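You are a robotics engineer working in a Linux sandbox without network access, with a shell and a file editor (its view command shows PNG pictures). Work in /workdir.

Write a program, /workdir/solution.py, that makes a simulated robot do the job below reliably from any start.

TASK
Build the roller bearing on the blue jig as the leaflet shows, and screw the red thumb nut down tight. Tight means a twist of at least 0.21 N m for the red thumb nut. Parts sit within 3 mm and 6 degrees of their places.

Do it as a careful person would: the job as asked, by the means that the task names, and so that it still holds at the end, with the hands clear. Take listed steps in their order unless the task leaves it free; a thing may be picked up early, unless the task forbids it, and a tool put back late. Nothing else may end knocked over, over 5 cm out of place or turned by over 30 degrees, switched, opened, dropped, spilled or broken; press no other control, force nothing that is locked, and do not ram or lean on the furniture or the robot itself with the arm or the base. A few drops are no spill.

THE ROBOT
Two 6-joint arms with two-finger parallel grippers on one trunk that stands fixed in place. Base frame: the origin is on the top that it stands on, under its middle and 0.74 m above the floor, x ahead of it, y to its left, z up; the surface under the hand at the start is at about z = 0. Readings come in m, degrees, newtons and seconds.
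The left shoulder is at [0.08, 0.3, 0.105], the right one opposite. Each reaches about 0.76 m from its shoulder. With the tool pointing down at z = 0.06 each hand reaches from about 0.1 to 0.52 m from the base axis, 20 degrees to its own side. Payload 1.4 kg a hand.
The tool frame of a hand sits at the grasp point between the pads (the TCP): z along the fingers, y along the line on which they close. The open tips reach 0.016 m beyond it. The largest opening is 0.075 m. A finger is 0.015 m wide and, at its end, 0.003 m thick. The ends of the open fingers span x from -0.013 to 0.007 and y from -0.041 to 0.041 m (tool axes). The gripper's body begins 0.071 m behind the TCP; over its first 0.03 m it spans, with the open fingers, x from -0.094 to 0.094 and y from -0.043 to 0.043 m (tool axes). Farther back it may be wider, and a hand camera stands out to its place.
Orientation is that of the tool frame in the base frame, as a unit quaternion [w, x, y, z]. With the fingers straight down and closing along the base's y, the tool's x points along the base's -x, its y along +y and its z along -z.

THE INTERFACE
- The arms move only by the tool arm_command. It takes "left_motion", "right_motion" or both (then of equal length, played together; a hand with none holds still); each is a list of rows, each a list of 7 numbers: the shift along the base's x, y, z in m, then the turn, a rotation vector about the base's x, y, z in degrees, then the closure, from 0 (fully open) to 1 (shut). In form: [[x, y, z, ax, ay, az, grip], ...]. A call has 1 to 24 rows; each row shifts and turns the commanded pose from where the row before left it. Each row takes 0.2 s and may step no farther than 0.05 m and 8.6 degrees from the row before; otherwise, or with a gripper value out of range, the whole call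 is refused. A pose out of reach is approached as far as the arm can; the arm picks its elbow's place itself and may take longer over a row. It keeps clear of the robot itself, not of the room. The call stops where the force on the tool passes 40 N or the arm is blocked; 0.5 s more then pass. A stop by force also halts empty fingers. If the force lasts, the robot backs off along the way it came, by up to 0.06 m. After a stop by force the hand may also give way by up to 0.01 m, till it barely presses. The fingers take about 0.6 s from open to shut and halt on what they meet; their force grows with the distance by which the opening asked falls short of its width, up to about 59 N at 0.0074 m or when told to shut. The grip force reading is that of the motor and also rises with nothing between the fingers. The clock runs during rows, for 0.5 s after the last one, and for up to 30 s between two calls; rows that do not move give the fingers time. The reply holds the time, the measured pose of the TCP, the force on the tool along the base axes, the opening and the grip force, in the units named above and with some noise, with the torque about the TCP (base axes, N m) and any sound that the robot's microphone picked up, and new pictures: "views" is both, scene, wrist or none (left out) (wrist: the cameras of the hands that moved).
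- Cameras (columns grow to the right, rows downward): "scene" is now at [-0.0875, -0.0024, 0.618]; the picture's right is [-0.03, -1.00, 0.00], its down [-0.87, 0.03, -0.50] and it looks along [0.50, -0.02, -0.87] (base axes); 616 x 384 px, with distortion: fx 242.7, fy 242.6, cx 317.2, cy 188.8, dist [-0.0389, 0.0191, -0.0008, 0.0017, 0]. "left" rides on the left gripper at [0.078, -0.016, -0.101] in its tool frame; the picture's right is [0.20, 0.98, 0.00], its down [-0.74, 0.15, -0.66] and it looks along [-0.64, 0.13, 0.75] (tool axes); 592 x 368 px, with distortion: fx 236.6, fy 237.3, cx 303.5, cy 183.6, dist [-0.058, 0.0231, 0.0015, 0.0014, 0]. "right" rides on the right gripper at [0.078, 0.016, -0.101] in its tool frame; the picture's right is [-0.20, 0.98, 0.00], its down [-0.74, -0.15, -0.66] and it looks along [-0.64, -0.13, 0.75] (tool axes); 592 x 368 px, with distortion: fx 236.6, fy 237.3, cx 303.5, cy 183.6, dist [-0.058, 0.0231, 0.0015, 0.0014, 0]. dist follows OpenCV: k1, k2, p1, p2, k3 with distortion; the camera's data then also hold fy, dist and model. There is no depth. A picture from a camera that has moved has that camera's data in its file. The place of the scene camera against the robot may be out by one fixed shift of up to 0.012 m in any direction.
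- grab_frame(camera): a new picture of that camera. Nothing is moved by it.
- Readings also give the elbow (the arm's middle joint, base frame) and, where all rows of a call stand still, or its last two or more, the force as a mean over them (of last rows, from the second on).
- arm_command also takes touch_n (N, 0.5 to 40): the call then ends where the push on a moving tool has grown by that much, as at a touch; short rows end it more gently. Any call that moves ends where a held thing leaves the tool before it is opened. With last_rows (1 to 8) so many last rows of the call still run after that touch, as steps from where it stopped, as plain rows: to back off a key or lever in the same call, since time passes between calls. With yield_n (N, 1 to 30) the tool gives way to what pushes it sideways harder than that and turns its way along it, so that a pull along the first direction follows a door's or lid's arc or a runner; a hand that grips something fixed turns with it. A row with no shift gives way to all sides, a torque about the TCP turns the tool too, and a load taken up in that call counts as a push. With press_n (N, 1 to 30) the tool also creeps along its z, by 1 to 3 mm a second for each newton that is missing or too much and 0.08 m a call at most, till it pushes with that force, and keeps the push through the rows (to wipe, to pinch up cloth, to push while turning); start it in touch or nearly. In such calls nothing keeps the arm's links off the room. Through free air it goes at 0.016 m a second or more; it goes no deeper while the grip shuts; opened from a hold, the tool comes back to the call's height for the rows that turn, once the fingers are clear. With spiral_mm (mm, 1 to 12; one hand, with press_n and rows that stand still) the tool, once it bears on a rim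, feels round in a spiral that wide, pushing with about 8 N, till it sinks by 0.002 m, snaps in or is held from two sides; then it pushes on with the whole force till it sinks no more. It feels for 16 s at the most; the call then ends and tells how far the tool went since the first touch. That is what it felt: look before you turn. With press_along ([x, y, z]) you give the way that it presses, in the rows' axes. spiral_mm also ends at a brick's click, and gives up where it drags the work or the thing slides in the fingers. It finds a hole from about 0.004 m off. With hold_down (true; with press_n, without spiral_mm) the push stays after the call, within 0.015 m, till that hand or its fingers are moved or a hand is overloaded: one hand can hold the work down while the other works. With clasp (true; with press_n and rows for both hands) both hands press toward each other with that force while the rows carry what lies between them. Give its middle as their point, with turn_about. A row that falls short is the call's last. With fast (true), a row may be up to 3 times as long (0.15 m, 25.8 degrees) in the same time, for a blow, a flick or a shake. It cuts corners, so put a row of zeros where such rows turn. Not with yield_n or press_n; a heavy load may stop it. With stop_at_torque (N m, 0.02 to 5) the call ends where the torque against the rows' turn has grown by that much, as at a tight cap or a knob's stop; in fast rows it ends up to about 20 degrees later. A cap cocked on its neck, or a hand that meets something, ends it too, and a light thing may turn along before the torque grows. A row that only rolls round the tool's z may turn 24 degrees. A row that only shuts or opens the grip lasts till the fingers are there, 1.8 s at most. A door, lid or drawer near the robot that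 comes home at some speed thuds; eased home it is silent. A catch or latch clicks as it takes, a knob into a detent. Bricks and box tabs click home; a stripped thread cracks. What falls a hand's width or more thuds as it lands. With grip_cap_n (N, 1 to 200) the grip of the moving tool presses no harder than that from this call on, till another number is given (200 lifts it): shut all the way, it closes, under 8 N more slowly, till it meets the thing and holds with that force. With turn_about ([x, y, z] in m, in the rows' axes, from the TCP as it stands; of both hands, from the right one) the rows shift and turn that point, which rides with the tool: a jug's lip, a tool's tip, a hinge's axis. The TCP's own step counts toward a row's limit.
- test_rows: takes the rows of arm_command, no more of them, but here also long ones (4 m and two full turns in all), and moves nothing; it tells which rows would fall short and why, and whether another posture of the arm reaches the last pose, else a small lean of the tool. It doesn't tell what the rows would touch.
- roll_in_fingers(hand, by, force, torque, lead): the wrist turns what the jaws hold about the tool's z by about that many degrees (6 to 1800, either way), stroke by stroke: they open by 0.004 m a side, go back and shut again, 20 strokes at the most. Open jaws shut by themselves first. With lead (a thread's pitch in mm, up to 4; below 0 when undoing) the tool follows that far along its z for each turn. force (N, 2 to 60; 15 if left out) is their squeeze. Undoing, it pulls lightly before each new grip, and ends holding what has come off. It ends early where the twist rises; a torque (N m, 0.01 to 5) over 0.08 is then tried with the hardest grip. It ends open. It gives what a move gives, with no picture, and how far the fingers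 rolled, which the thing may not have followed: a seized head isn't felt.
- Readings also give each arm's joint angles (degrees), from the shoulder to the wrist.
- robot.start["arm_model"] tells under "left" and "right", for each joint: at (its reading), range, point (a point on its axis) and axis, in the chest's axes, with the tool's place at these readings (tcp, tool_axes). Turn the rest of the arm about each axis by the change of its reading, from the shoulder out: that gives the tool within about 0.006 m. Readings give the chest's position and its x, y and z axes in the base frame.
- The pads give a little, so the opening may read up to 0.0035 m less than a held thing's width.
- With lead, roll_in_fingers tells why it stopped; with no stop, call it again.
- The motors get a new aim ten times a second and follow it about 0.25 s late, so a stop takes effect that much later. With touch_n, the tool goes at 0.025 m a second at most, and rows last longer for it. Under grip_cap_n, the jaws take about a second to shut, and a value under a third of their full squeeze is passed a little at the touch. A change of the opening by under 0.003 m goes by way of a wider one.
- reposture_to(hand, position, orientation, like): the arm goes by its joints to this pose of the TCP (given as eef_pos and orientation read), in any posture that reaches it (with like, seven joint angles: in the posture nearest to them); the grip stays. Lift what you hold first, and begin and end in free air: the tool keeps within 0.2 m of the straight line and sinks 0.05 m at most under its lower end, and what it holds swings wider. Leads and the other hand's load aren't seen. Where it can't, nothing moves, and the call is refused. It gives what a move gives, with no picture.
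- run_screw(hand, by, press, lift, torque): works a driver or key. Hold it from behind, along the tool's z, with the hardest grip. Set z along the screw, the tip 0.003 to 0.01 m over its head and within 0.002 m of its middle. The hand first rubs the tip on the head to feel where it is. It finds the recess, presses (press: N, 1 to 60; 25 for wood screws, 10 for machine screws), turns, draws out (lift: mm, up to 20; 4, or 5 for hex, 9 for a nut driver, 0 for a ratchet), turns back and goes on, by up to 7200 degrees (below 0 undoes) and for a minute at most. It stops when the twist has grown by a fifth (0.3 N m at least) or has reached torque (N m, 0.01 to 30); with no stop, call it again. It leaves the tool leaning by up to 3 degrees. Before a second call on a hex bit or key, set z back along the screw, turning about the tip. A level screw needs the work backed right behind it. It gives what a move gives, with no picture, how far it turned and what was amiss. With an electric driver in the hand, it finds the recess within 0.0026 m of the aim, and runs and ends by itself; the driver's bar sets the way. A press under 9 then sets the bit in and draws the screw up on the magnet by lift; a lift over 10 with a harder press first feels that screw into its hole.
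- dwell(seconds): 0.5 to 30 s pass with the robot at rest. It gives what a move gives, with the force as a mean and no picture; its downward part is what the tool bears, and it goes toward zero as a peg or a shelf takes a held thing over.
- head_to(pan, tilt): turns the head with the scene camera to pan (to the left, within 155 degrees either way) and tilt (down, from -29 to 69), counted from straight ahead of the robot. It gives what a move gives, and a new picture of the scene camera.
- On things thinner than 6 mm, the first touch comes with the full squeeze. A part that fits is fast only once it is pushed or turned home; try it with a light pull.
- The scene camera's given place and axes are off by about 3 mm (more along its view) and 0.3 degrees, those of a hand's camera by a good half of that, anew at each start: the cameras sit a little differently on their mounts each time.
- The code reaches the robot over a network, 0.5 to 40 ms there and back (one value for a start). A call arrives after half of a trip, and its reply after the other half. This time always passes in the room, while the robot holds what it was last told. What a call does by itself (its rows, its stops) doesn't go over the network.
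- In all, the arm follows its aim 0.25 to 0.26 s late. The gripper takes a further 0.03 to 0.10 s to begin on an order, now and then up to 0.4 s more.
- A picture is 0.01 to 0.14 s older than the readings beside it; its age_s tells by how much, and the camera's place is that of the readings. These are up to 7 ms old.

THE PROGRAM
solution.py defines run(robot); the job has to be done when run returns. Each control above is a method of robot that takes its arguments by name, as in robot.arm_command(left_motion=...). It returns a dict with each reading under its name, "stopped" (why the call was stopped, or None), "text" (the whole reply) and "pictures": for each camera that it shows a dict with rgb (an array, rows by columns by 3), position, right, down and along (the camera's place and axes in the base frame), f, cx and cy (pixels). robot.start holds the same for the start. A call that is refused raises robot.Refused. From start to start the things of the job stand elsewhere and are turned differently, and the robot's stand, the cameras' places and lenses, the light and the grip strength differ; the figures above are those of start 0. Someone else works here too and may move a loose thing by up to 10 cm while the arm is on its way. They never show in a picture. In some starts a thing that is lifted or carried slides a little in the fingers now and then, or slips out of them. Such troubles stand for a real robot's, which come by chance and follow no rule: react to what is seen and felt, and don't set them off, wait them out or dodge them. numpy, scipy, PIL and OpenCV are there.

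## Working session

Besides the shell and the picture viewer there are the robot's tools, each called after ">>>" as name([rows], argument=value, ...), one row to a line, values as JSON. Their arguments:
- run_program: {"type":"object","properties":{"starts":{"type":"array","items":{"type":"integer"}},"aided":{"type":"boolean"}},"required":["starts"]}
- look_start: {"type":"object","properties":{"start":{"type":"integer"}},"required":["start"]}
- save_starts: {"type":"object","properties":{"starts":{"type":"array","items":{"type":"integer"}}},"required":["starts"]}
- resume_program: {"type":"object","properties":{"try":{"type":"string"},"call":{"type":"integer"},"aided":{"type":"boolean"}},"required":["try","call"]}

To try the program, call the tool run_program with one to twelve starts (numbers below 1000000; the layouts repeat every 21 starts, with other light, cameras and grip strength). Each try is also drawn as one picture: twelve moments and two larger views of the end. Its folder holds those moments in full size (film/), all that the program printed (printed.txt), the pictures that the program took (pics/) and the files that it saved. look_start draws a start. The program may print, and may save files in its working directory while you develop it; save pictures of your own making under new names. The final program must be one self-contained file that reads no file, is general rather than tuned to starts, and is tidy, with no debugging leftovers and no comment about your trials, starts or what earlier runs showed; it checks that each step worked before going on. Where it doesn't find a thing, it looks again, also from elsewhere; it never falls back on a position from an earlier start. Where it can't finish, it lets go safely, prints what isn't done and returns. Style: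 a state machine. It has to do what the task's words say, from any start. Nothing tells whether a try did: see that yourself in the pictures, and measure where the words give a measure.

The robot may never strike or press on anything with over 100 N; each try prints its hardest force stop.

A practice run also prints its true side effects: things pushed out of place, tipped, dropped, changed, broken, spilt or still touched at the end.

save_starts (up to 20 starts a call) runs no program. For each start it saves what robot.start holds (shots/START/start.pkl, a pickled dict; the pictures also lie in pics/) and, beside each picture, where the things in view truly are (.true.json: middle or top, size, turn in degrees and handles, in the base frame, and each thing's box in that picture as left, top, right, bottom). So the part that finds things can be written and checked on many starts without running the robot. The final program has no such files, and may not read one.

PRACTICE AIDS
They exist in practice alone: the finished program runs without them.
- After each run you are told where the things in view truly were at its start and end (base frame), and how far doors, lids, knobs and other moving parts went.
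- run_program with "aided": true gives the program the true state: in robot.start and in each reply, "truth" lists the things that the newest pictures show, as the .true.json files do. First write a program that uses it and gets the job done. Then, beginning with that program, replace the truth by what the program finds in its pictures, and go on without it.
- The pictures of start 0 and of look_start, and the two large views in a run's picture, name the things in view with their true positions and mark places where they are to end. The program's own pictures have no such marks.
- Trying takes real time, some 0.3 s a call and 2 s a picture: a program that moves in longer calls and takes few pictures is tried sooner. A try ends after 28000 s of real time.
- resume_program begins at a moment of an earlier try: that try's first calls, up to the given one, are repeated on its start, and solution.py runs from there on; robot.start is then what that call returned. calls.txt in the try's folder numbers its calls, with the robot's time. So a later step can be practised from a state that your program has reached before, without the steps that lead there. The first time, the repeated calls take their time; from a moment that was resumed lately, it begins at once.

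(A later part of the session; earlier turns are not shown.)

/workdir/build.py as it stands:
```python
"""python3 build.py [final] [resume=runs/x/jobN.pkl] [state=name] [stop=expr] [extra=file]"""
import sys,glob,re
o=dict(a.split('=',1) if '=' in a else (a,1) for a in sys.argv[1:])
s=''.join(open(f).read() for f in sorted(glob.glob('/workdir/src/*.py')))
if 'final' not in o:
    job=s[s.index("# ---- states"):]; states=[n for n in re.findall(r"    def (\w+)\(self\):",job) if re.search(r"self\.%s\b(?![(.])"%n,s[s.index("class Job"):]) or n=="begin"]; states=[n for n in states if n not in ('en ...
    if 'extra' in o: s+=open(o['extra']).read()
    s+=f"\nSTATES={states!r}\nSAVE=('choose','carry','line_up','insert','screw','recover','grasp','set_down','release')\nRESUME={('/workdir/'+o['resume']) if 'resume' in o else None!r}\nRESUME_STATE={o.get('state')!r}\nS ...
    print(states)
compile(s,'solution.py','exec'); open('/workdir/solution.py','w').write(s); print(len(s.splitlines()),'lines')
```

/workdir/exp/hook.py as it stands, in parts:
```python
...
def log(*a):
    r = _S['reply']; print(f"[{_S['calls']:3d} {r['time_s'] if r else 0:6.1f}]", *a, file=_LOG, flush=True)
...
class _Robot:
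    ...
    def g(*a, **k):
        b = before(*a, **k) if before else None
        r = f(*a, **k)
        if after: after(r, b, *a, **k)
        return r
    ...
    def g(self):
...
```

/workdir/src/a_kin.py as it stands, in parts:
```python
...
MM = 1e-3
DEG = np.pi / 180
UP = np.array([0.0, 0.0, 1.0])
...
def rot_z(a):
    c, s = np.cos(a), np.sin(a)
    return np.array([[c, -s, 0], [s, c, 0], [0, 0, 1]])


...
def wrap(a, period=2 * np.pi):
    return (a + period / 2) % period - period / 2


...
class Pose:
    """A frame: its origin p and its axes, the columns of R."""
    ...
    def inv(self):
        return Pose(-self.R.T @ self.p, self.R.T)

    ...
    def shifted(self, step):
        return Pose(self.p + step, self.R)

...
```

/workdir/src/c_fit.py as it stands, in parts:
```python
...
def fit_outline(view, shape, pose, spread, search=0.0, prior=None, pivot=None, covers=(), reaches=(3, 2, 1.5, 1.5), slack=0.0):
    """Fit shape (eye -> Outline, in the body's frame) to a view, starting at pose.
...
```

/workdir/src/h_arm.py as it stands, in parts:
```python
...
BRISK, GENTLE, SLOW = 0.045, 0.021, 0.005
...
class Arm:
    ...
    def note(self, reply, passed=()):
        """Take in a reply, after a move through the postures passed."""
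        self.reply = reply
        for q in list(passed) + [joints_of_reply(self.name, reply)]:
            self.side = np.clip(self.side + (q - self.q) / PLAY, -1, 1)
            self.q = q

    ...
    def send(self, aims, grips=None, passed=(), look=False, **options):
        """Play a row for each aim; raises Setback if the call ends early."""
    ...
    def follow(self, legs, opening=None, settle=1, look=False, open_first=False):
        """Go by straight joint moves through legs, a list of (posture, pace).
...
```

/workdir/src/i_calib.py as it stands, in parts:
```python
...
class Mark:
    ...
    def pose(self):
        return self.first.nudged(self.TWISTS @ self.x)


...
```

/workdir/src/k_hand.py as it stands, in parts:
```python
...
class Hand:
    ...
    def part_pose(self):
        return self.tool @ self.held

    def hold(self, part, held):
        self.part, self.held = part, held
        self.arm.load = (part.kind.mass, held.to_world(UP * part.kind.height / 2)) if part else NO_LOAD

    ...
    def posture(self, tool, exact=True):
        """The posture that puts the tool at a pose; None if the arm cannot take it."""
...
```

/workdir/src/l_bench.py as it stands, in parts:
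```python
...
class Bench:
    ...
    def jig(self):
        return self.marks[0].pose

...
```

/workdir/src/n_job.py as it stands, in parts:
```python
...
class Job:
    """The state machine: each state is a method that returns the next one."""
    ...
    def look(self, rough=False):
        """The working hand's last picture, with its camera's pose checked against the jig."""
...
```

```bash
cd /workdir && grep  "NUT\|measure_held\|PRINT\|Error" runs/021_start1/trace.txt | cut -c14-200
```

```text
NUT press at [ 1.54 -1.03 72.56] yaw 0.1 tilt [-0.2   0.08] F [1.6, -1.1, 2.3] T [0.02, 0.0, -0.04] w 0.0304 55.5 []
NUT press at [ 2.34 -1.01 73.06] yaw 0.2 tilt [-1.01  0.57] F [1.0, 0.5, 5.6] T [0.06, -0.01, -0.01] w 0.0305 55.0 []
NUT turn -28 at [ 1.2  -2.01 72.37] yaw -28.3 tilt [-0.45  0.45] F [1.6, 0.8, 0.8] T [-0.26, 0.25, 0.02] w 0.0305 55.4 []
NUT turn -56 at [ 0.18 -2.2  72.31] yaw -56.2 tilt [-0.21  0.6 ] F [-0.5, 0.9, -0.9] T [-0.05, 0.04, 0.03] w 0.0305 55.2 []
NUT turn -84 at [-0.45 -1.84 72.46] yaw -84.2 tilt [-0.18  0.51] F [-0.3, -0.9, -0.3] T [-0.06, 0.06, 0.0] w 0.0305 54.9 []
NUT turn -112 at [-1.05 -1.76 72.52] yaw -112.0 tilt [-0.1   0.31] F [0.8, 0.9, 0.5] T [-0.14, -0.01, -0.04] w 0.0304 54.7 []
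NUT back at [-0.57 -1.75 73.61] yaw 111.3 tilt [-0.18  0.52] F [1.5, -0.4, -0.1] T [0.07, -0.01, -0.04] w 0.0503 0.0 []
NUT there at [-0.95 -0.6  73.14] yaw 111.6 tilt [-0.   0.1] F [0.2, 0.2, -0.7] T [0.01, 0.01, -0.02] w 0.0503 0.0 []
NUT seen z 72.93 sup 0.4666666666666667 [-0.02  0.07 72.93]
NUT turn 84 at [ 0.09  0.29 72.81] yaw 84.4 tilt [-0.03  0.14] F [-0.7, -0.8, 0.3] T [0.08, 0.07, 0.08] w 0.0305 55.0 []
NUT turn 56 at [-1.19 -0.84 72.72] yaw 56.0 tilt [0.14 0.1 ] F [-1.2, 1.0, 0.0] T [-0.01, 0.06, 0.03] w 0.0305 55.0 []
NUT turn 28 at [-1.38 -0.38 72.87] yaw 27.8 tilt [0.28 0.07] F [-0.7, 1.7, 0.5] T [-0.13, 0.04, 0.06] w 0.0305 55.2 []
NUT turn 0 at [-1.3  -0.27 72.77] yaw -0.2 tilt [0.3 0.1] F [-1.1, 1.6, 0.3] T [-0.01, -0.01, 0.05] w 0.0305 54.9 []
NUT turn -28 at [-0.27  0.26 73.61] yaw -28.3 tilt [-0.15  0.05] F [0.9, 0.3, 1.6] T [-0.04, 0.07, 0.05] w 0.0305 55.3 []
NUT turn -56 at [-0.08  0.4  73.58] yaw -56.3 tilt [-0.22  0.21] F [0.5, 1.0, 0.4] T [-0.07, 0.21, 0.02] w 0.0305 54.6 []
NUT turn -84 at [ 0.28  0.22 73.8 ] yaw -83.8 tilt [-0.17  0.12] F [1.0, 0.7, 0.9] T [-0.09, -0.08, 0.03] w 0.0305 54.6 []
NUT turn -112 at [ 0.78  0.04 73.75] yaw -112.2 tilt [-0.59  0.08] F [0.0, 0.9, -0.2] T [-0.2, -0.02, 0.03] w 0.0305 54.8 []
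NUT back at [ 0.79 -1.72 73.89] yaw 111.5 tilt [-0.24  0.43] F [1.7, -1.0, 0.5] T [-0.01, 0.01, 0.01] w 0.0496 0.0 []
NUT there at [-2.2   1.59 70.54] yaw 111.8 tilt [ 0.4  -0.46] F [0.0, -1.0, -0.2] T [0.01, 0.01, 0.02] w 0.0496 0.1 []
NUT seen z 72.13 sup 0.45 [ 0.03  0.11 72.13]
NUT turn 84 at [ 1.29  1.81 70.12] yaw 84.5 tilt [ 0.02 -0.3 ] F [-0.5, -1.2, 0.2] T [0.21, 0.19, 0.03] w 0.0301 54.7 []
NUT turn 56 at [ 0.75  0.4  70.29] yaw 55.6 tilt [ 0.1  -0.41] F [0.0, 0.0, -0.4] T [-0.05, 0.09, -0.01] w 0.0301 55.0 []
NUT turn 28 at [ 0.91 -0.24 70.36] yaw 27.7 tilt [ 0.04 -0.18] F [0.4, -0.2, 0.3] T [0.18, -0.07, 0.04] w 0.0301 54.9 []
NUT turn 0 at [ 0.58 -0.34 70.52] yaw -0.3 tilt [-0.08 -0.13] F [-1.1, 0.3, 0.8] T [0.02, 0.02, 0.07] w 0.0301 55.2 []
NUT turn -28 at [ 0.49 -0.99 71.22] yaw -28.2 tilt [-0.23  0.12] F [0.2, -0.1, -1.0] T [0.01, -0.03, 0.08] w 0.0301 55.1 []
NUT turn -56 at [ 0.11 -1.47 71.24] yaw -56.2 tilt [-0.1   0.31] F [0.8, -0.7, 0.2] T [0.0, -0.06, 0.03] w 0.0301 54.8 []
NUT turn -84 at [-0.47 -1.49 71.35] yaw -83.7 tilt [0.01 0.23] F [-0.3, 0.6, 0.3] T [-0.13, -0.19, 0.06] w 0.0301 54.5 []
NUT turn -112 at [-0.63 -1.14 71.4 ] yaw -111.8 tilt [-0.11  0.19] F [-0.2, 1.3, -0.1] T [-0.25, -0.14, 0.07] w 0.0301 55.3 []
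NUT back at [ 1.29 -0.61 73.35] yaw 111.5 tilt [-0.41 -0.03] F [0.6, 0.2, 1.6] T [0.02, 0.02, -0.04] w 0.0498 0.0 []
NUT there at [-0.8   1.17 70.55] yaw 111.7 tilt [ 0.11 -0.33] F [0.4, 0.4, -0.9] T [0.01, 0.01, -0.02] w 0.0498 0.0 []
NUT seen z 71.50 sup 0.48333333333333334 [-0.    0.13 71.5 ]
NUT turn 84 at [ 0.73  1.64 70.04] yaw 83.7 tilt [ 0.18 -0.24] F [-2.2, 0.3, 0.0] T [-0.06, -0.23, 0.11] w 0.0307 55.2 []
NUT turn 56 at [ 0.41  0.   70.17] yaw 55.9 tilt [ 0.1  -0.23] F [0.3, 0.4, -0.6] T [0.14, 0.15, -0.01] w 0.0307 54.8 []
NUT turn 28 at [-0.06 -0.19 70.23] yaw 27.9 tilt [ 0.12 -0.2 ] F [-0.9, 1.0, -0.6] T [0.18, 0.1, 0.04] w 0.0307 55.0 []
NUT turn 0 at [ 0.48 -0.51 70.23] yaw -0.3 tilt [ 0.27 -0.39] F [-0.9, 0.5, 0.0] T [-0.03, -0.03, 0.03] w 0.0307 55.2 []
NUT turn -28 at [ 0.74 -0.3  70.76] yaw -28.3 tilt [-0.16 -0.04] F [-0.4, 0.0, -0.8] T [0.04, 0.03, 0.03] w 0.0307 54.5 []
NUT turn -56 at [ 0.31 -0.44 71.07] yaw -55.9 tilt [-0.08 -0.04] F [0.4, -0.5, -0.5] T [-0.05, -0.22, 0.07] w 0.0307 54.9 []
NUT turn -84 at [ 0.08 -0.76 71.07] yaw -83.8 tilt [-0.17  0.03] F [-1.3, -0.7, 0.4] T [-0.18, -0.24, 0.06] w 0.0307 54.9 []
NUT turn -112 at [-0.01 -0.37 71.15] yaw -111.8 tilt [-0.16  0.  ] F [-0.3, -0.2, 0.5] T [-0.33, -0.19, 0.04] w 0.0306 54.7 []
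NUT back at [-0.58 -2.06 71.74] yaw 111.4 tilt [-0.25  0.6 ] F [1.0, -0.4, 0.8] T [-0.02, 0.01, -0.04] w 0.05 0.1 []
NUT there at [-2.    0.35 71.3 ] yaw 111.7 tilt [ 0.41 -0.11] F [-0.5, 0.6, 0.2] T [-0.01, 0.01, -0.02] w 0.05 0.0 []
NUT seen z 70.53 sup 0.4666666666666667 [-0.02  0.05 70.53]
NUT turn 84 at [ 0.2   0.63 71.17] yaw 84.2 tilt [0.11 0.07] F [-1.2, -0.7, 0.0] T [0.22, 0.17, 0.08] w 0.0301 55.0 []
NUT turn 56 at [-0.5  -0.74 71.1 ] yaw 55.9 tilt [0.26 0.25] F [-0.3, 0.3, -0.4] T [0.05, 0.01, 0.02] w 0.03 54.9 []
NUT turn 28 at [-0.62 -0.34 70.97] yaw 27.9 tilt [0.37 0.01] F [-0.4, 0.5, -0.2] T [0.0, 0.05, 0.08] w 0.03 54.9 []
NUT turn 0 at [-0.68 -0.37 71.12] yaw -0.2 tilt [ 0.36 -0.02] F [-1.2, -0.2, -0.1] T [-0.01, 0.0, 0.07] w 0.03 55.6 []
NUT turn -28 at [-0.09 -0.23 71.54] yaw -28.2 tilt [-0.01  0.02] F [-0.4, 0.6, 0.7] T [-0.06, -0.24, 0.04] w 0.03 54.8 []
NUT turn -56 at [-0.41  0.01 71.92] yaw -56.2 tilt [-0.19  0.12] F [-1.2, 1.4, -1.1] T [-0.05, -0.11, 0.04] w 0.03 54.6 []
NUT turn -84 at [-0.04 -0.09 71.66] yaw -84.2 tilt [-0.26  0.28] F [-1.1, 1.3, -0.8] T [-0.09, -0.11, 0.05] w 0.03 54.7 []
NUT turn -112 at [ 0.22 -0.16 71.93] yaw -112.1 tilt [-0.36  0.14] F [0.3, 1.8, 0.5] T [-0.2, -0.02, 0.05] w 0.03 55.5 []
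NUT back at [ 0.66 -0.29 71.9 ] yaw 111.4 tilt [-0.51  0.53] F [0.2, 0.1, -0.3] T [-0.02, 0.01, -0.05] w 0.05 0.1 []
NUT there at [-0.67  1.32 70.41] yaw 111.7 tilt [0.19 0.07] F [-0.6, 0.2, -1.2] T [0.0, -0.03, -0.01] w 0.05 0.0 []
NUT seen z 69.99 sup 0.45 [-0.01 -0.01 69.99]
```

```bash
cd /workdir && cat > exp/x_s.py <<'E'
def PATCH(job):
    job.surveys=1
def _screw(self):
    hand, bench = self.hand, self.bench
    arm = hand.arm
    yaw = hand.part_pose.yaw; g = self.move.grip.shifted(UP * 1.5 * MM); z = 70 * MM
    hand.hold(None, None); arm.note(self.robot.start); arm.aim = None; arm.grip = 1.0
    def tool(y, z, d=(0, 0)): return Pose(bench.jig.p + np.array([d[0], d[1], z]), rot_z(yaw + y * DEG)) @ g
    def go(legs, label, look=False, **k):
        arm.follow([(hand.posture(t), BRISK) for t in legs], settle=3, look=look, **k)
        if look: self.look()
        P = hand.tool @ g.inv()
        log('NUT', label, 'at', (P.p - bench.jig.p) * 1e3, 'yaw %.1f' % (wrap(P.yaw - yaw) / DEG), 'F', arm.reply[hand.name + '_ft_force'], 'T', arm.reply[hand.name + '_ft_torque'], 'w', arm.opening, arm.reply[hand.name + '_finger_force'], [l for l in arm.reply['text'].splitlines() if 'sound' in l or 'hear' in l])
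        return P.p[2]
    go([tool(112, z)], 'open', opening=0.05, open_first=True)
    caps = [12] * 8 + [20, 30, 45, 200]
    while caps:
        cap = caps.pop(0)
        arm.send([arm.aim], [1.0], grip_cap_n=cap)
        y = 112; n = 0
        while y > -112 and n < 3:
            ys = np.arange(y - 7, max(y - (57 if z > 68.5 * MM else 15), -113), -7); y = ys[-1]
            go([tool(u, z - 0.5 * MM) for u in ys], f'cap {cap} turn {y}')
            n += abs(arm.reply[hand.name + '_ft_torque'][2]) > 0.17
        if n >= 3: caps = [c for c in caps if c > 12]
        go([tool(u, z) for u in np.arange(y + 7, 113, 7)], 'back', True, opening=0.05, open_first=True)
        view = self.look()
        fit = fit_outline(view, nut_shape, Pose(bench.jig.p + UP * z), np.array([0.3 * MM, 0.3 * MM, 4 * MM, 0.01, 0.01, 1e-4]), reaches=(3, 2, 1.5))
        z = fit.pose.p[2]
        log('NUT seen z %.2f' % (z * 1e3), 'sup', fit.support, (fit.pose.p - bench.jig.p) * 1e3, 'jig', bench.jig.p * 1e3, bench.jig.yaw / DEG)
    return None
_screw.__name__='screw'; Job.screw=_screw
E
python3 build.py resume=runs/018_start1/job301.pkl extra=exp/x_s.py >/dev/null
```

```text
(no output)
```

>>> resume_program(try="021_start1", call=359)

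```text
start 1: the program ran to its end; ended at 1097 s after 113 calls; force stops 0; side effects: rb nut is still touched; picture: runs/022_start1/film.png
truly, at the start (base frame, m): bearing roller middle [0.2, -0.022, 0.013], turned 37.0 degrees; bearing roller middle [0.229, 0.047, 0.013], turned 94.0 degrees; bearing roller middle [0.439, -0.025, 0.013], turned 6.0 degrees; bearing roller middle [0.551, -0.164, 0.013], turned 70.0 degrees; bearing roller middle [0.398, -0.084, 0.013], turned 27.0 degrees; bearing roller middle [0.108, 0.003, 0.013], turned 28.0 degrees; bearing roller middle [0.115, 0.147, 0.013], turned -97.0 degrees; bearing roller middle [0.411, -0.265, 0.013], turned -48.0 degrees; bearing roller middle [0.24, -0.23, 0.013], turned 154.0 degrees; bearing roller middle [0.297, 0.017, 0.013], turned -137.0 degrees; bearing roller middle [0.158, -0.03, 0.013], turned 67.0 degrees; bearing roller middle [0.402, -0.215, 0.013], turned -143.0 degrees; ribbed inner ring middle [0.194, 0.2, 0.016], turned -9.0 degrees; brass cage middle [0.35, 0.315, 0.013], turned -83.0 degrees; wide outer ring middle [0.374, 0.475, 0.018], turned 77.0 degrees; thin angle ring middle [0.221, 0.383, 0.007], turned 82.0 degrees
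truly, at the end (base frame, m): bearing roller middle [0.355, 0.023, 0.007], turned 25.0 degrees; bearing roller middle [0.288, 0.101, 0.03], turned 1.0 degrees; bearing roller middle [0.339, 0.087, 0.03], turned -97.0 degrees; bearing roller middle [0.288, 0.138, 0.03], turned -175.0 degrees; bearing roller middle [0.301, 0.153, 0.031], turned 12.0 degrees; bearing roller middle [0.352, 0.138, 0.03], turned 119.0 degrees; bearing roller middle [0.357, 0.119, 0.03], turned -56.0 degrees; bearing roller middle [0.411, -0.265, 0.013], turned -48.0 degrees; bearing roller middle [0.375, 0.17, 0.019], turned -2.0 degrees; bearing roller middle [0.281, 0.119, 0.03], turned 138.0 degrees; bearing roller middle [0.323, 0.236, 0.007], turned 95.0 degrees; bearing roller middle [0.302, 0.088, 0.03], turned -115.0 degrees; ribbed inner ring middle [0.32, 0.12, 0.028], turned 34.0 degrees; brass cage middle [0.32, 0.119, 0.025], turned -120.0 degrees; wide outer ring middle [0.374, 0.475, 0.018], turned 77.0 degrees; thin angle ring middle [0.32, 0.12, 0.05], turned 22.0 degrees
Setback: the left arm stopped: stopped in row 1 (left hand): the held thing left the tool; the commanded pose is now the measured one
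calls 414 built 17
```

```bash
cd /workdir && grep  "NUT\|measure_held\|PRINT\|Error" runs/022_start1/trace.txt | cut -c14-170
```

```text
NUT open at [-0.33  2.77 68.68] yaw 112.4 F [0.2, 0.1, -0.3] T [0.0, 0.0, -0.01] w 0.0498 0.0 []
NUT cap 12 turn 56 at [ 0.97  0.51 68.26] yaw 56.3 F [-0.1, -0.8, -1.1] T [0.1, 0.07, 0.03] w 0.0311 13.1 []
NUT cap 12 turn 0 at [ 0.59 -1.66 68.52] yaw 0.2 F [-0.1, 0.1, -0.3] T [-0.02, 0.0, 0.07] w 0.0311 12.7 []
NUT cap 12 turn -56 at [-0.04 -2.3  69.09] yaw -55.9 F [-0.1, 0.5, 0.5] T [-0.02, 0.01, 0.06] w 0.0311 13.1 []
NUT cap 12 turn -112 at [-1.18 -1.32 68.95] yaw -111.9 F [0.3, 0.2, -0.2] T [-0.04, -0.06, 0.03] w 0.0311 12.3 []
NUT back at [ 0.1   0.26 70.22] yaw 111.8 F [1.4, -0.1, 1.4] T [0.02, -0.01, -0.02] w 0.0501 0.0 []
NUT seen z 69.07 sup 0.45 [-0.22  0.   69.07] jig [314.25 116.39   0.  ] -0.5100508275672206
NUT cap 12 turn 56 at [-0.14 -0.35 68.85] yaw 56.4 F [0.0, 0.2, 0.4] T [0.06, 0.06, 0.03] w 0.0309 10.1 []
NUT cap 12 turn 0 at [ 0.11  0.03 69.42] yaw 0.1 F [0.3, 1.0, -0.3] T [0.03, -0.01, 0.07] w 0.0309 9.5 []
NUT cap 12 turn -56 at [ 0.33 -0.23 69.45] yaw -56.1 F [-0.3, -0.2, 1.0] T [0.03, 0.0, -0.01] w 0.0309 9.6 []
NUT cap 12 turn -112 at [ 0.2  -0.52 69.2 ] yaw -111.7 F [-0.1, 1.2, 0.8] T [-0.04, 0.02, 0.01] w 0.0309 9.1 []
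NUT back at [-0.38 -0.93 69.87] yaw 112.0 F [0.7, 0.6, -1.1] T [-0.03, -0.02, -0.02] w 0.0499 0.1 []
NUT seen z 68.52 sup 0.43333333333333335 [-0.47 -0.08 68.52] jig [314.25 116.32   0.  ] -0.5212605388241842
NUT cap 12 turn 56 at [-0.58 -0.59 68.84] yaw 56.3 F [0.7, -0.6, 0.2] T [0.07, 0.03, 0.02] w 0.0314 12.4 []
NUT cap 12 turn 0 at [-0.3   0.74 69.06] yaw 0.2 F [0.3, 0.5, 0.4] T [0.07, 0.05, 0.02] w 0.0314 12.1 []
NUT cap 12 turn -56 at [ 0.59  0.76 69.82] yaw -55.9 F [0.5, -0.1, 0.7] T [-0.04, -0.01, 0.05] w 0.0307 12.2 []
NUT cap 12 turn -112 at [ 0.97  0.5  69.55] yaw -111.8 F [-0.5, 0.5, -0.7] T [-0.07, -0.03, 0.05] w 0.0307 12.6 []
NUT back at [ 0.54 -0.57 69.35] yaw 112.0 F [-0.9, -0.5, 0.1] T [0.01, -0.02, -0.02] w 0.0499 0.2 []
NUT seen z 68.09 sup 0.38333333333333336 [-0.43 -0.07 68.09] jig [314.26 116.24   0.  ] -0.5328661774984222
NUT cap 12 turn 98 at [ 1.02  0.88 68.42] yaw 98.2 F [-1.6, -0.6, 0.6] T [0.1, 0.06, 0.03] w 0.0313 11.4 []
NUT cap 12 turn 84 at [ 0.84  1.04 68.33] yaw 84.2 F [-1.1, 0.2, 0.4] T [0.07, 0.08, -0.01] w 0.0313 11.6 []
NUT cap 12 turn 70 at [-0.39  0.02 68.07] yaw 70.1 F [-1.6, -0.4, -0.1] T [-0.03, 0.0, 0.01] w 0.0313 11.9 []
NUT cap 12 turn 56 at [-0.2   0.22 67.98] yaw 56.3 F [0.1, 0.4, 0.3] T [0.06, 0.07, 0.02] w 0.0313 11.2 []
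NUT cap 12 turn 42 at [-0.15  0.05 68.1 ] yaw 42.2 F [-0.9, -0.8, -0.3] T [0.13, 0.04, 0.03] w 0.0313 11.3 []
NUT cap 12 turn 28 at [-0.38 -0.03 68.13] yaw 28.0 F [-0.4, 0.6, -0.3] T [-0.06, 0.03, 0.0] w 0.0313 11.8 []
NUT cap 12 turn 14 at [-0.26  0.54 68.03] yaw 13.9 F [0.9, -0.5, 0.3] T [0.07, 0.02, 0.04] w 0.0313 11.1 []
NUT cap 12 turn 0 at [-0.11  0.23 68.12] yaw -0.1 F [-0.5, 0.5, 1.0] T [0.13, -0.04, 0.04] w 0.0313 11.3 []
NUT cap 12 turn -14 at [-0.32  0.41 68.73] yaw -13.9 F [0.8, -0.6, 0.0] T [0.02, -0.06, 0.1] w 0.0313 11.7 []
NUT cap 12 turn -28 at [ 0.06  0.42 68.83] yaw -28.0 F [0.5, 0.8, 0.5] T [0.08, -0.04, 0.03] w 0.0313 11.8 []
NUT cap 12 turn -42 at [ 0.15  0.6  68.76] yaw -41.9 F [0.7, 0.5, -0.1] T [0.04, -0.07, 0.07] w 0.0313 11.3 []
NUT cap 12 turn -56 at [ 0.38  0.65 68.87] yaw -55.9 F [0.5, 0.0, 0.9] T [-0.04, 0.07, 0.01] w 0.0313 11.2 []
NUT cap 12 turn -70 at [ 0.54  0.58 68.72] yaw -69.9 F [-0.2, 1.5, 0.6] T [0.0, -0.06, 0.06] w 0.0313 11.4 []
NUT cap 12 turn -84 at [ 0.46  0.57 68.52] yaw -84.0 F [-0.1, 1.6, -0.6] T [-0.06, -0.07, 0.03] w 0.0313 11.4 []
NUT cap 12 turn -98 at [ 0.78  0.39 68.6 ] yaw -98.0 F [0.5, 0.9, -0.1] T [-0.05, -0.03, 0.05] w 0.0313 11.6 []
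NUT cap 12 turn -112 at [ 0.91  0.35 68.59] yaw -111.9 F [0.9, -0.1, 0.8] T [-0.1, 0.0, 0.04] w 0.0313 11.4 []
NUT back at [ 1.24 -0.47 68.76] yaw 111.7 F [1.2, 0.1, 0.3] T [0.0, 0.03, 0.0] w 0.0501 0.0 []
NUT seen z 67.03 sup 0.38333333333333336 [-0.34 -0.   67.03] jig [314.27 116.17   0.  ] -0.5427369868481309
NUT cap 12 turn 98 at [ 1.15  1.59 67.75] yaw 98.3 F [-0.5, -1.4, -0.6] T [-0.02, 0.1, 0.03] w 0.0309 8.1 []
NUT cap 12 turn 84 at [ 0.22  0.57 67.64] yaw 84.0 F [-1.0, 0.3, -0.2] T [0.06, 0.09, 0.03] w 0.0309 8.0 []
NUT cap 12 turn 70 at [-0.23  0.01 67.47] yaw 69.9 F [-0.1, 0.4, -0.7] T [0.0, 0.02, 0.01] w 0.0309 8.0 []
NUT cap 12 turn 56 at [-0.1   0.41 67.35] yaw 56.0 F [0.5, 0.0, 0.5] T [0.03, 0.03, 0.04] w 0.0309 7.9 []
NUT cap 12 turn 42 at [-0.59  0.27 67.4 ] yaw 42.0 F [-0.8, 0.1, 0.5] T [0.03, 0.0, 0.07] w 0.0309 7.2 []
NUT cap 12 turn 28 at [-0.57  0.36 67.4 ] yaw 28.1 F [-0.2, -0.4, -0.2] T [0.04, 0.01, 0.04] w 0.0309 8.0 []
NUT cap 12 turn 14 at [-0.46  0.38 67.3 ] yaw 13.8 F [-0.6, 0.2, -0.1] T [0.03, 0.05, 0.06] w 0.0309 7.5 []
NUT cap 12 turn 0 at [ 0.11  0.97 67.25] yaw -0.1 F [-0.9, -1.1, 0.5] T [0.04, 0.01, 0.07] w 0.0309 7.4 []
NUT cap 12 turn -14 at [-0.06  0.76 67.82] yaw -14.0 F [0.8, -0.6, 0.1] T [-0.01, 0.02, 0.05] w 0.0309 8.3 []
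NUT cap 12 turn -28 at [ 0.6   1.15 68.06] yaw -28.1 F [1.2, -1.2, 1.6] T [-0.01, 0.09, 0.07] w 0.0309 8.0 []
NUT cap 12 turn -42 at [ 0.57  1.62 68.13] yaw -41.7 F [0.2, -0.4, 0.2] T [0.01, 0.02, 0.05] w 0.0309 7.5 []
NUT cap 12 turn -56 at [ 0.24  1.13 67.95] yaw -55.9 F [0.1, 1.5, -0.7] T [-0.01, -0.07, 0.06] w 0.0309 8.2 []
NUT cap 12 turn -70 at [ 0.56  1.2  68.01] yaw -69.8 F [0.2, -0.8, 1.5] T [0.03, 0.03, 0.04] w 0.0309 8.1 []
NUT cap 12 turn -84 at [ 0.9   0.9  67.93] yaw -84.0 F [0.2, 0.0, 0.1] T [-0.09, -0.02, 0.04] w 0.0309 8.2 []
NUT cap 12 turn -98 at [ 1.12  0.87 67.76] yaw -97.9 F [1.0, -0.1, 0.6] T [-0.02, 0.02, 0.02] w 0.0309 8.3 []
NUT cap 12 turn -112 at [ 1.11  0.78 67.69] yaw -111.9 F [0.0, 0.2, -0.2] T [-0.02, -0.03, 0.02] w 0.0309 8.0 []
NUT back at [ 1.2  -1.48 68.38] yaw 111.4 F [1.3, 0.4, -0.6] T [0.01, 0.01, -0.03] w 0.0496 0.0 []
NUT seen z 66.32 sup 0.38333333333333336 [-0.51 -0.1  66.32] jig [314.27 116.13   0.  ] -0.5471760987109342
NUT cap 12 turn 98 at [ 0.68  0.79 67.22] yaw 98.0 F [-1.2, -0.8, 0.3] T [0.03, -0.04, 0.01] w 0.031 12.2 []
NUT cap 12 turn 84 at [ 0.39  0.65 67.09] yaw 83.8 F [-0.7, -0.7, 0.5] T [0.05, 0.08, 0.0] w 0.031 12.7 []
NUT cap 12 turn 70 at [-0.56 -0.41 67.05] yaw 70.1 F [-0.6, -0.6, 1.1] T [0.09, 0.08, 0.06] w 0.031 11.8 []
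NUT cap 12 turn 56 at [ 1.65  0.99 66.91] yaw 56.3 F [0.0, -0.2, 0.1] T [-0.02, -0.01, 0.09] w 0.0306 8.9 []
NUT cap 12 turn 42 at [ 0.67 -0.06 66.87] yaw 43.0 F [-0.5, -0.6, 0.5] T [0.11, 0.01, 0.13] w 0.031 10.0 []
NUT cap 12 turn 28 at [-0.91  0.17 66.78] yaw 28.3 F [-0.4, -0.3, -0.5] T [0.12, -0.02, 0.11] w 0.0312 12.3 []
NUT cap 12 turn 14 at [ 1.6  -0.59 66.72] yaw 14.7 F [1.1, 0.0, -0.4] T [0.08, 0.02, 0.06] w 0.0305 8.7 []
NUT cap 12 turn 0 at [ 1.39 -1.3  66.62] yaw 0.3 F [0.4, -0.8, -1.1] T [0.08, 0.0, 0.13] w 0.0311 12.4 []
NUT cap 12 turn -14 at [ 0.96 -1.28 66.97] yaw -13.7 F [0.7, -1.0, 0.3] T [0.05, -0.05, 0.08] w 0.0307 9.2 []
NUT cap 12 turn -28 at [ 1.3  -1.23 66.97] yaw -27.5 F [-0.1, -1.0, 0.4] T [-0.01, -0.05, 0.06] w 0.0311 12.3 []
NUT cap 12 turn -42 at [ 1.2  -0.57 66.92] yaw -42.1 F [0.1, -0.4, 1.2] T [0.0, -0.08, -0.01] w 0.0306 10.1 []
NUT cap 12 turn -56 at [ 0.44 -0.96 66.84] yaw -55.2 F [-0.7, -0.7, 1.4] T [0.0, -0.06, 0.17] w 0.0311 11.6 []
NUT cap 12 turn -70 at [-0.   -0.49 66.66] yaw -69.7 F [-0.9, 0.8, -0.4] T [-0.01, -0.06, 0.07] w 0.0308 10.2 []
NUT cap 12 turn -84 at [ 0.2  -0.75 66.75] yaw -83.1 F [0.2, -1.9, 1.9] T [-0.09, -0.06, 0.13] w 0.0309 11.0 []
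NUT cap 12 turn -98 at [ 0.62  0.43 66.71] yaw -97.8 F [-0.1, 0.1, -1.3] T [-0.03, -0.03, 0.1] w 0.0315 11.6 []
NUT cap 12 turn -112 at [-0.68 -0.64 66.68] yaw -111.5 F [-0.4, -0.1, -0.8] T [-0.07, -0.04, 0.21] w 0.0307 10.2 []
NUT back at [ 2.83 -1.86 67.68] yaw 111.6 F [1.2, 0.1, 1.0] T [-0.01, 0.03, -0.03] w 0.0499 0.1 []
NUT seen z 65.67 sup 0.38333333333333336 [-0.17 -0.02 65.67] jig [314.27 116.1    0.  ] -0.5507918808956377
NUT cap 12 turn 98 at [ 0.46 -0.53 66.37] yaw 98.5 F [-0.2, -2.1, -0.7] T [0.05, 0.0, 0.08] w 0.031 10.8 []
NUT cap 12 turn 84 at [ 0.28  0.24 65.96] yaw 84.2 F [-0.5, -0.5, -0.8] T [0.07, 0.09, 0.04] w 0.0314 11.6 []
NUT cap 12 turn 70 at [ 0.91  0.74 65.9 ] yaw 70.9 F [-0.2, 0.2, 0.1] T [0.04, 0.02, 0.15] w 0.0309 8.0 []
NUT cap 12 turn 56 at [-0.13  0.16 65.82] yaw 56.4 F [-1.5, -1.4, -1.1] T [0.07, 0.03, 0.09] w 0.0311 12.1 []
NUT cap 12 turn 42 at [-0.31 -0.15 65.82] yaw 42.4 F [-1.3, 0.3, -0.3] T [-0.06, 0.01, 0.1] w 0.0304 8.9 []
NUT cap 12 turn 28 at [-0.84 -0.01 65.82] yaw 28.6 F [-1.0, -0.4, 0.7] T [0.1, -0.02, 0.12] w 0.0314 12.3 []
NUT cap 12 turn 14 at [ 1.03 -0.32 65.96] yaw 13.9 F [0.1, -0.8, 0.2] T [0.09, 0.04, 0.05] w 0.0306 8.6 []
NUT cap 12 turn 0 at [ 2.04 -1.15 65.97] yaw 0.6 F [-2.0, 1.1, 0.0] T [0.11, -0.04, 0.09] w 0.0313 12.2 []
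NUT cap 12 turn -14 at [ 1.51 -0.21 66.61] yaw -14.1 F [-0.7, 0.7, -0.2] T [0.07, -0.07, 0.01] w 0.0306 9.5 []
NUT cap 12 turn -28 at [ 1.32 -2.44 66.61] yaw -27.4 F [0.5, -1.1, -0.2] T [-0.03, -0.05, 0.12] w 0.0313 12.2 []
NUT cap 12 turn -42 at [ 0.98 -1.95 66.5 ] yaw -41.9 F [0.2, -0.6, 0.2] T [0.03, -0.07, 0.03] w 0.0307 10.4 []
NUT cap 12 turn -56 at [ 0.42 -1.72 66.33] yaw -55.3 F [0.8, -0.2, 1.2] T [0.0, -0.03, 0.12] w 0.0311 11.0 []
NUT cap 12 turn -70 at [ 0.48  0.2  66.21] yaw -69.8 F [0.0, 0.3, 0.2] T [-0.01, 0.06, 0.05] w 0.0311 11.3 []
NUT cap 12 turn -84 at [ 0.03 -0.89 66.51] yaw -83.2 F [-1.1, -0.6, 0.1] T [-0.05, -0.11, 0.17] w 0.031 9.8 []
NUT cap 12 turn -98 at [ 1.35  0.9  66.55] yaw -97.7 F [-0.1, -0.4, 0.6] T [-0.06, -0.04, 0.06] w 0.0315 11.6 []
NUT cap 12 turn -112 at [-0.48 -0.92 66.44] yaw -111.5 F [-0.1, -0.5, 0.4] T [-0.09, -0.04, 0.15] w 0.0307 9.2 []
NUT back at [ 2.11 -0.49 67.47] yaw 111.6 F [-0.2, 0.8, 0.3] T [0.01, -0.01, -0.04] w 0.0496 0.0 []
NUT seen z 66.17 sup 0.38333333333333336 [-0.59 -0.11 66.17] jig [314.27 116.07   0.  ] -0.5555737203505781
NUT cap 12 turn 98 at [ 1.81  3.55 66.62] yaw 98.7 F [-0.4, 0.0, -0.7] T [0.03, 0.04, 0.14] w 0.0305 9.8 []
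NUT cap 12 turn 84 at [-0.14 -0.43 66.45] yaw 84.2 F [0.5, -0.4, -0.7] T [-0.01, -0.09, 0.07] w 0.0313 12.7 []
NUT cap 12 turn 70 at [ 1.32  1.4  66.21] yaw 70.6 F [0.2, -0.3, 0.3] T [0.04, 0.09, 0.06] w 0.0308 9.6 []
NUT cap 12 turn 56 at [ 0.8   0.69 66.15] yaw 56.5 F [0.0, 0.0, -0.9] T [0.1, 0.04, 0.08] w 0.0314 12.8 []
NUT cap 12 turn 42 at [ 0.77  0.37 66.3 ] yaw 42.2 F [-0.4, 0.9, 0.2] T [0.05, -0.01, 0.03] w 0.0306 9.7 []
NUT cap 12 turn 28 at [ 0.86  0.16 66.6 ] yaw 28.6 F [-0.3, 0.3, -0.2] T [0.06, 0.03, 0.1] w 0.0311 12.6 []
NUT cap 12 turn 14 at [ 0.56 -0.16 66.45] yaw 13.7 F [0.0, 0.8, 0.3] T [-0.03, 0.02, -0.04] w 0.0308 9.8 []
NUT cap 12 turn 0 at [ 1.72 -0.94 66.18] yaw 0.8 F [-1.0, -0.1, -0.3] T [0.06, -0.04, 0.18] w 0.0311 12.2 []
NUT cap 12 turn -14 at [ 1.81 -1.47 66.35] yaw -14.1 F [0.6, -1.1, 0.7] T [0.08, -0.02, 0.04] w 0.0311 11.3 []
NUT cap 12 turn -28 at [ 3.3  -3.51 67.25] yaw -27.3 F [0.7, -2.5, 1.4] T [-0.01, -0.02, 0.17] w 0.0311 11.6 []
NUT cap 12 turn -42 at [ 3.12 -7.27 67.39] yaw -41.8 F [-0.5, -0.6, 0.1] T [0.0, -0.03, 0.06] w 0.0303 7.4 []
NUT cap 12 turn -56 at [  1.98 -17.82  66.62] yaw -56.8 F [0.3, -4.1, 0.3] T [0.12, -0.05, -0.01] w 0.0166 3.2 []
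PRINT Setback: the left arm stopped: stopped in row 1 (left hand): the held thing left the tool; the commanded pose is now the measured one
```

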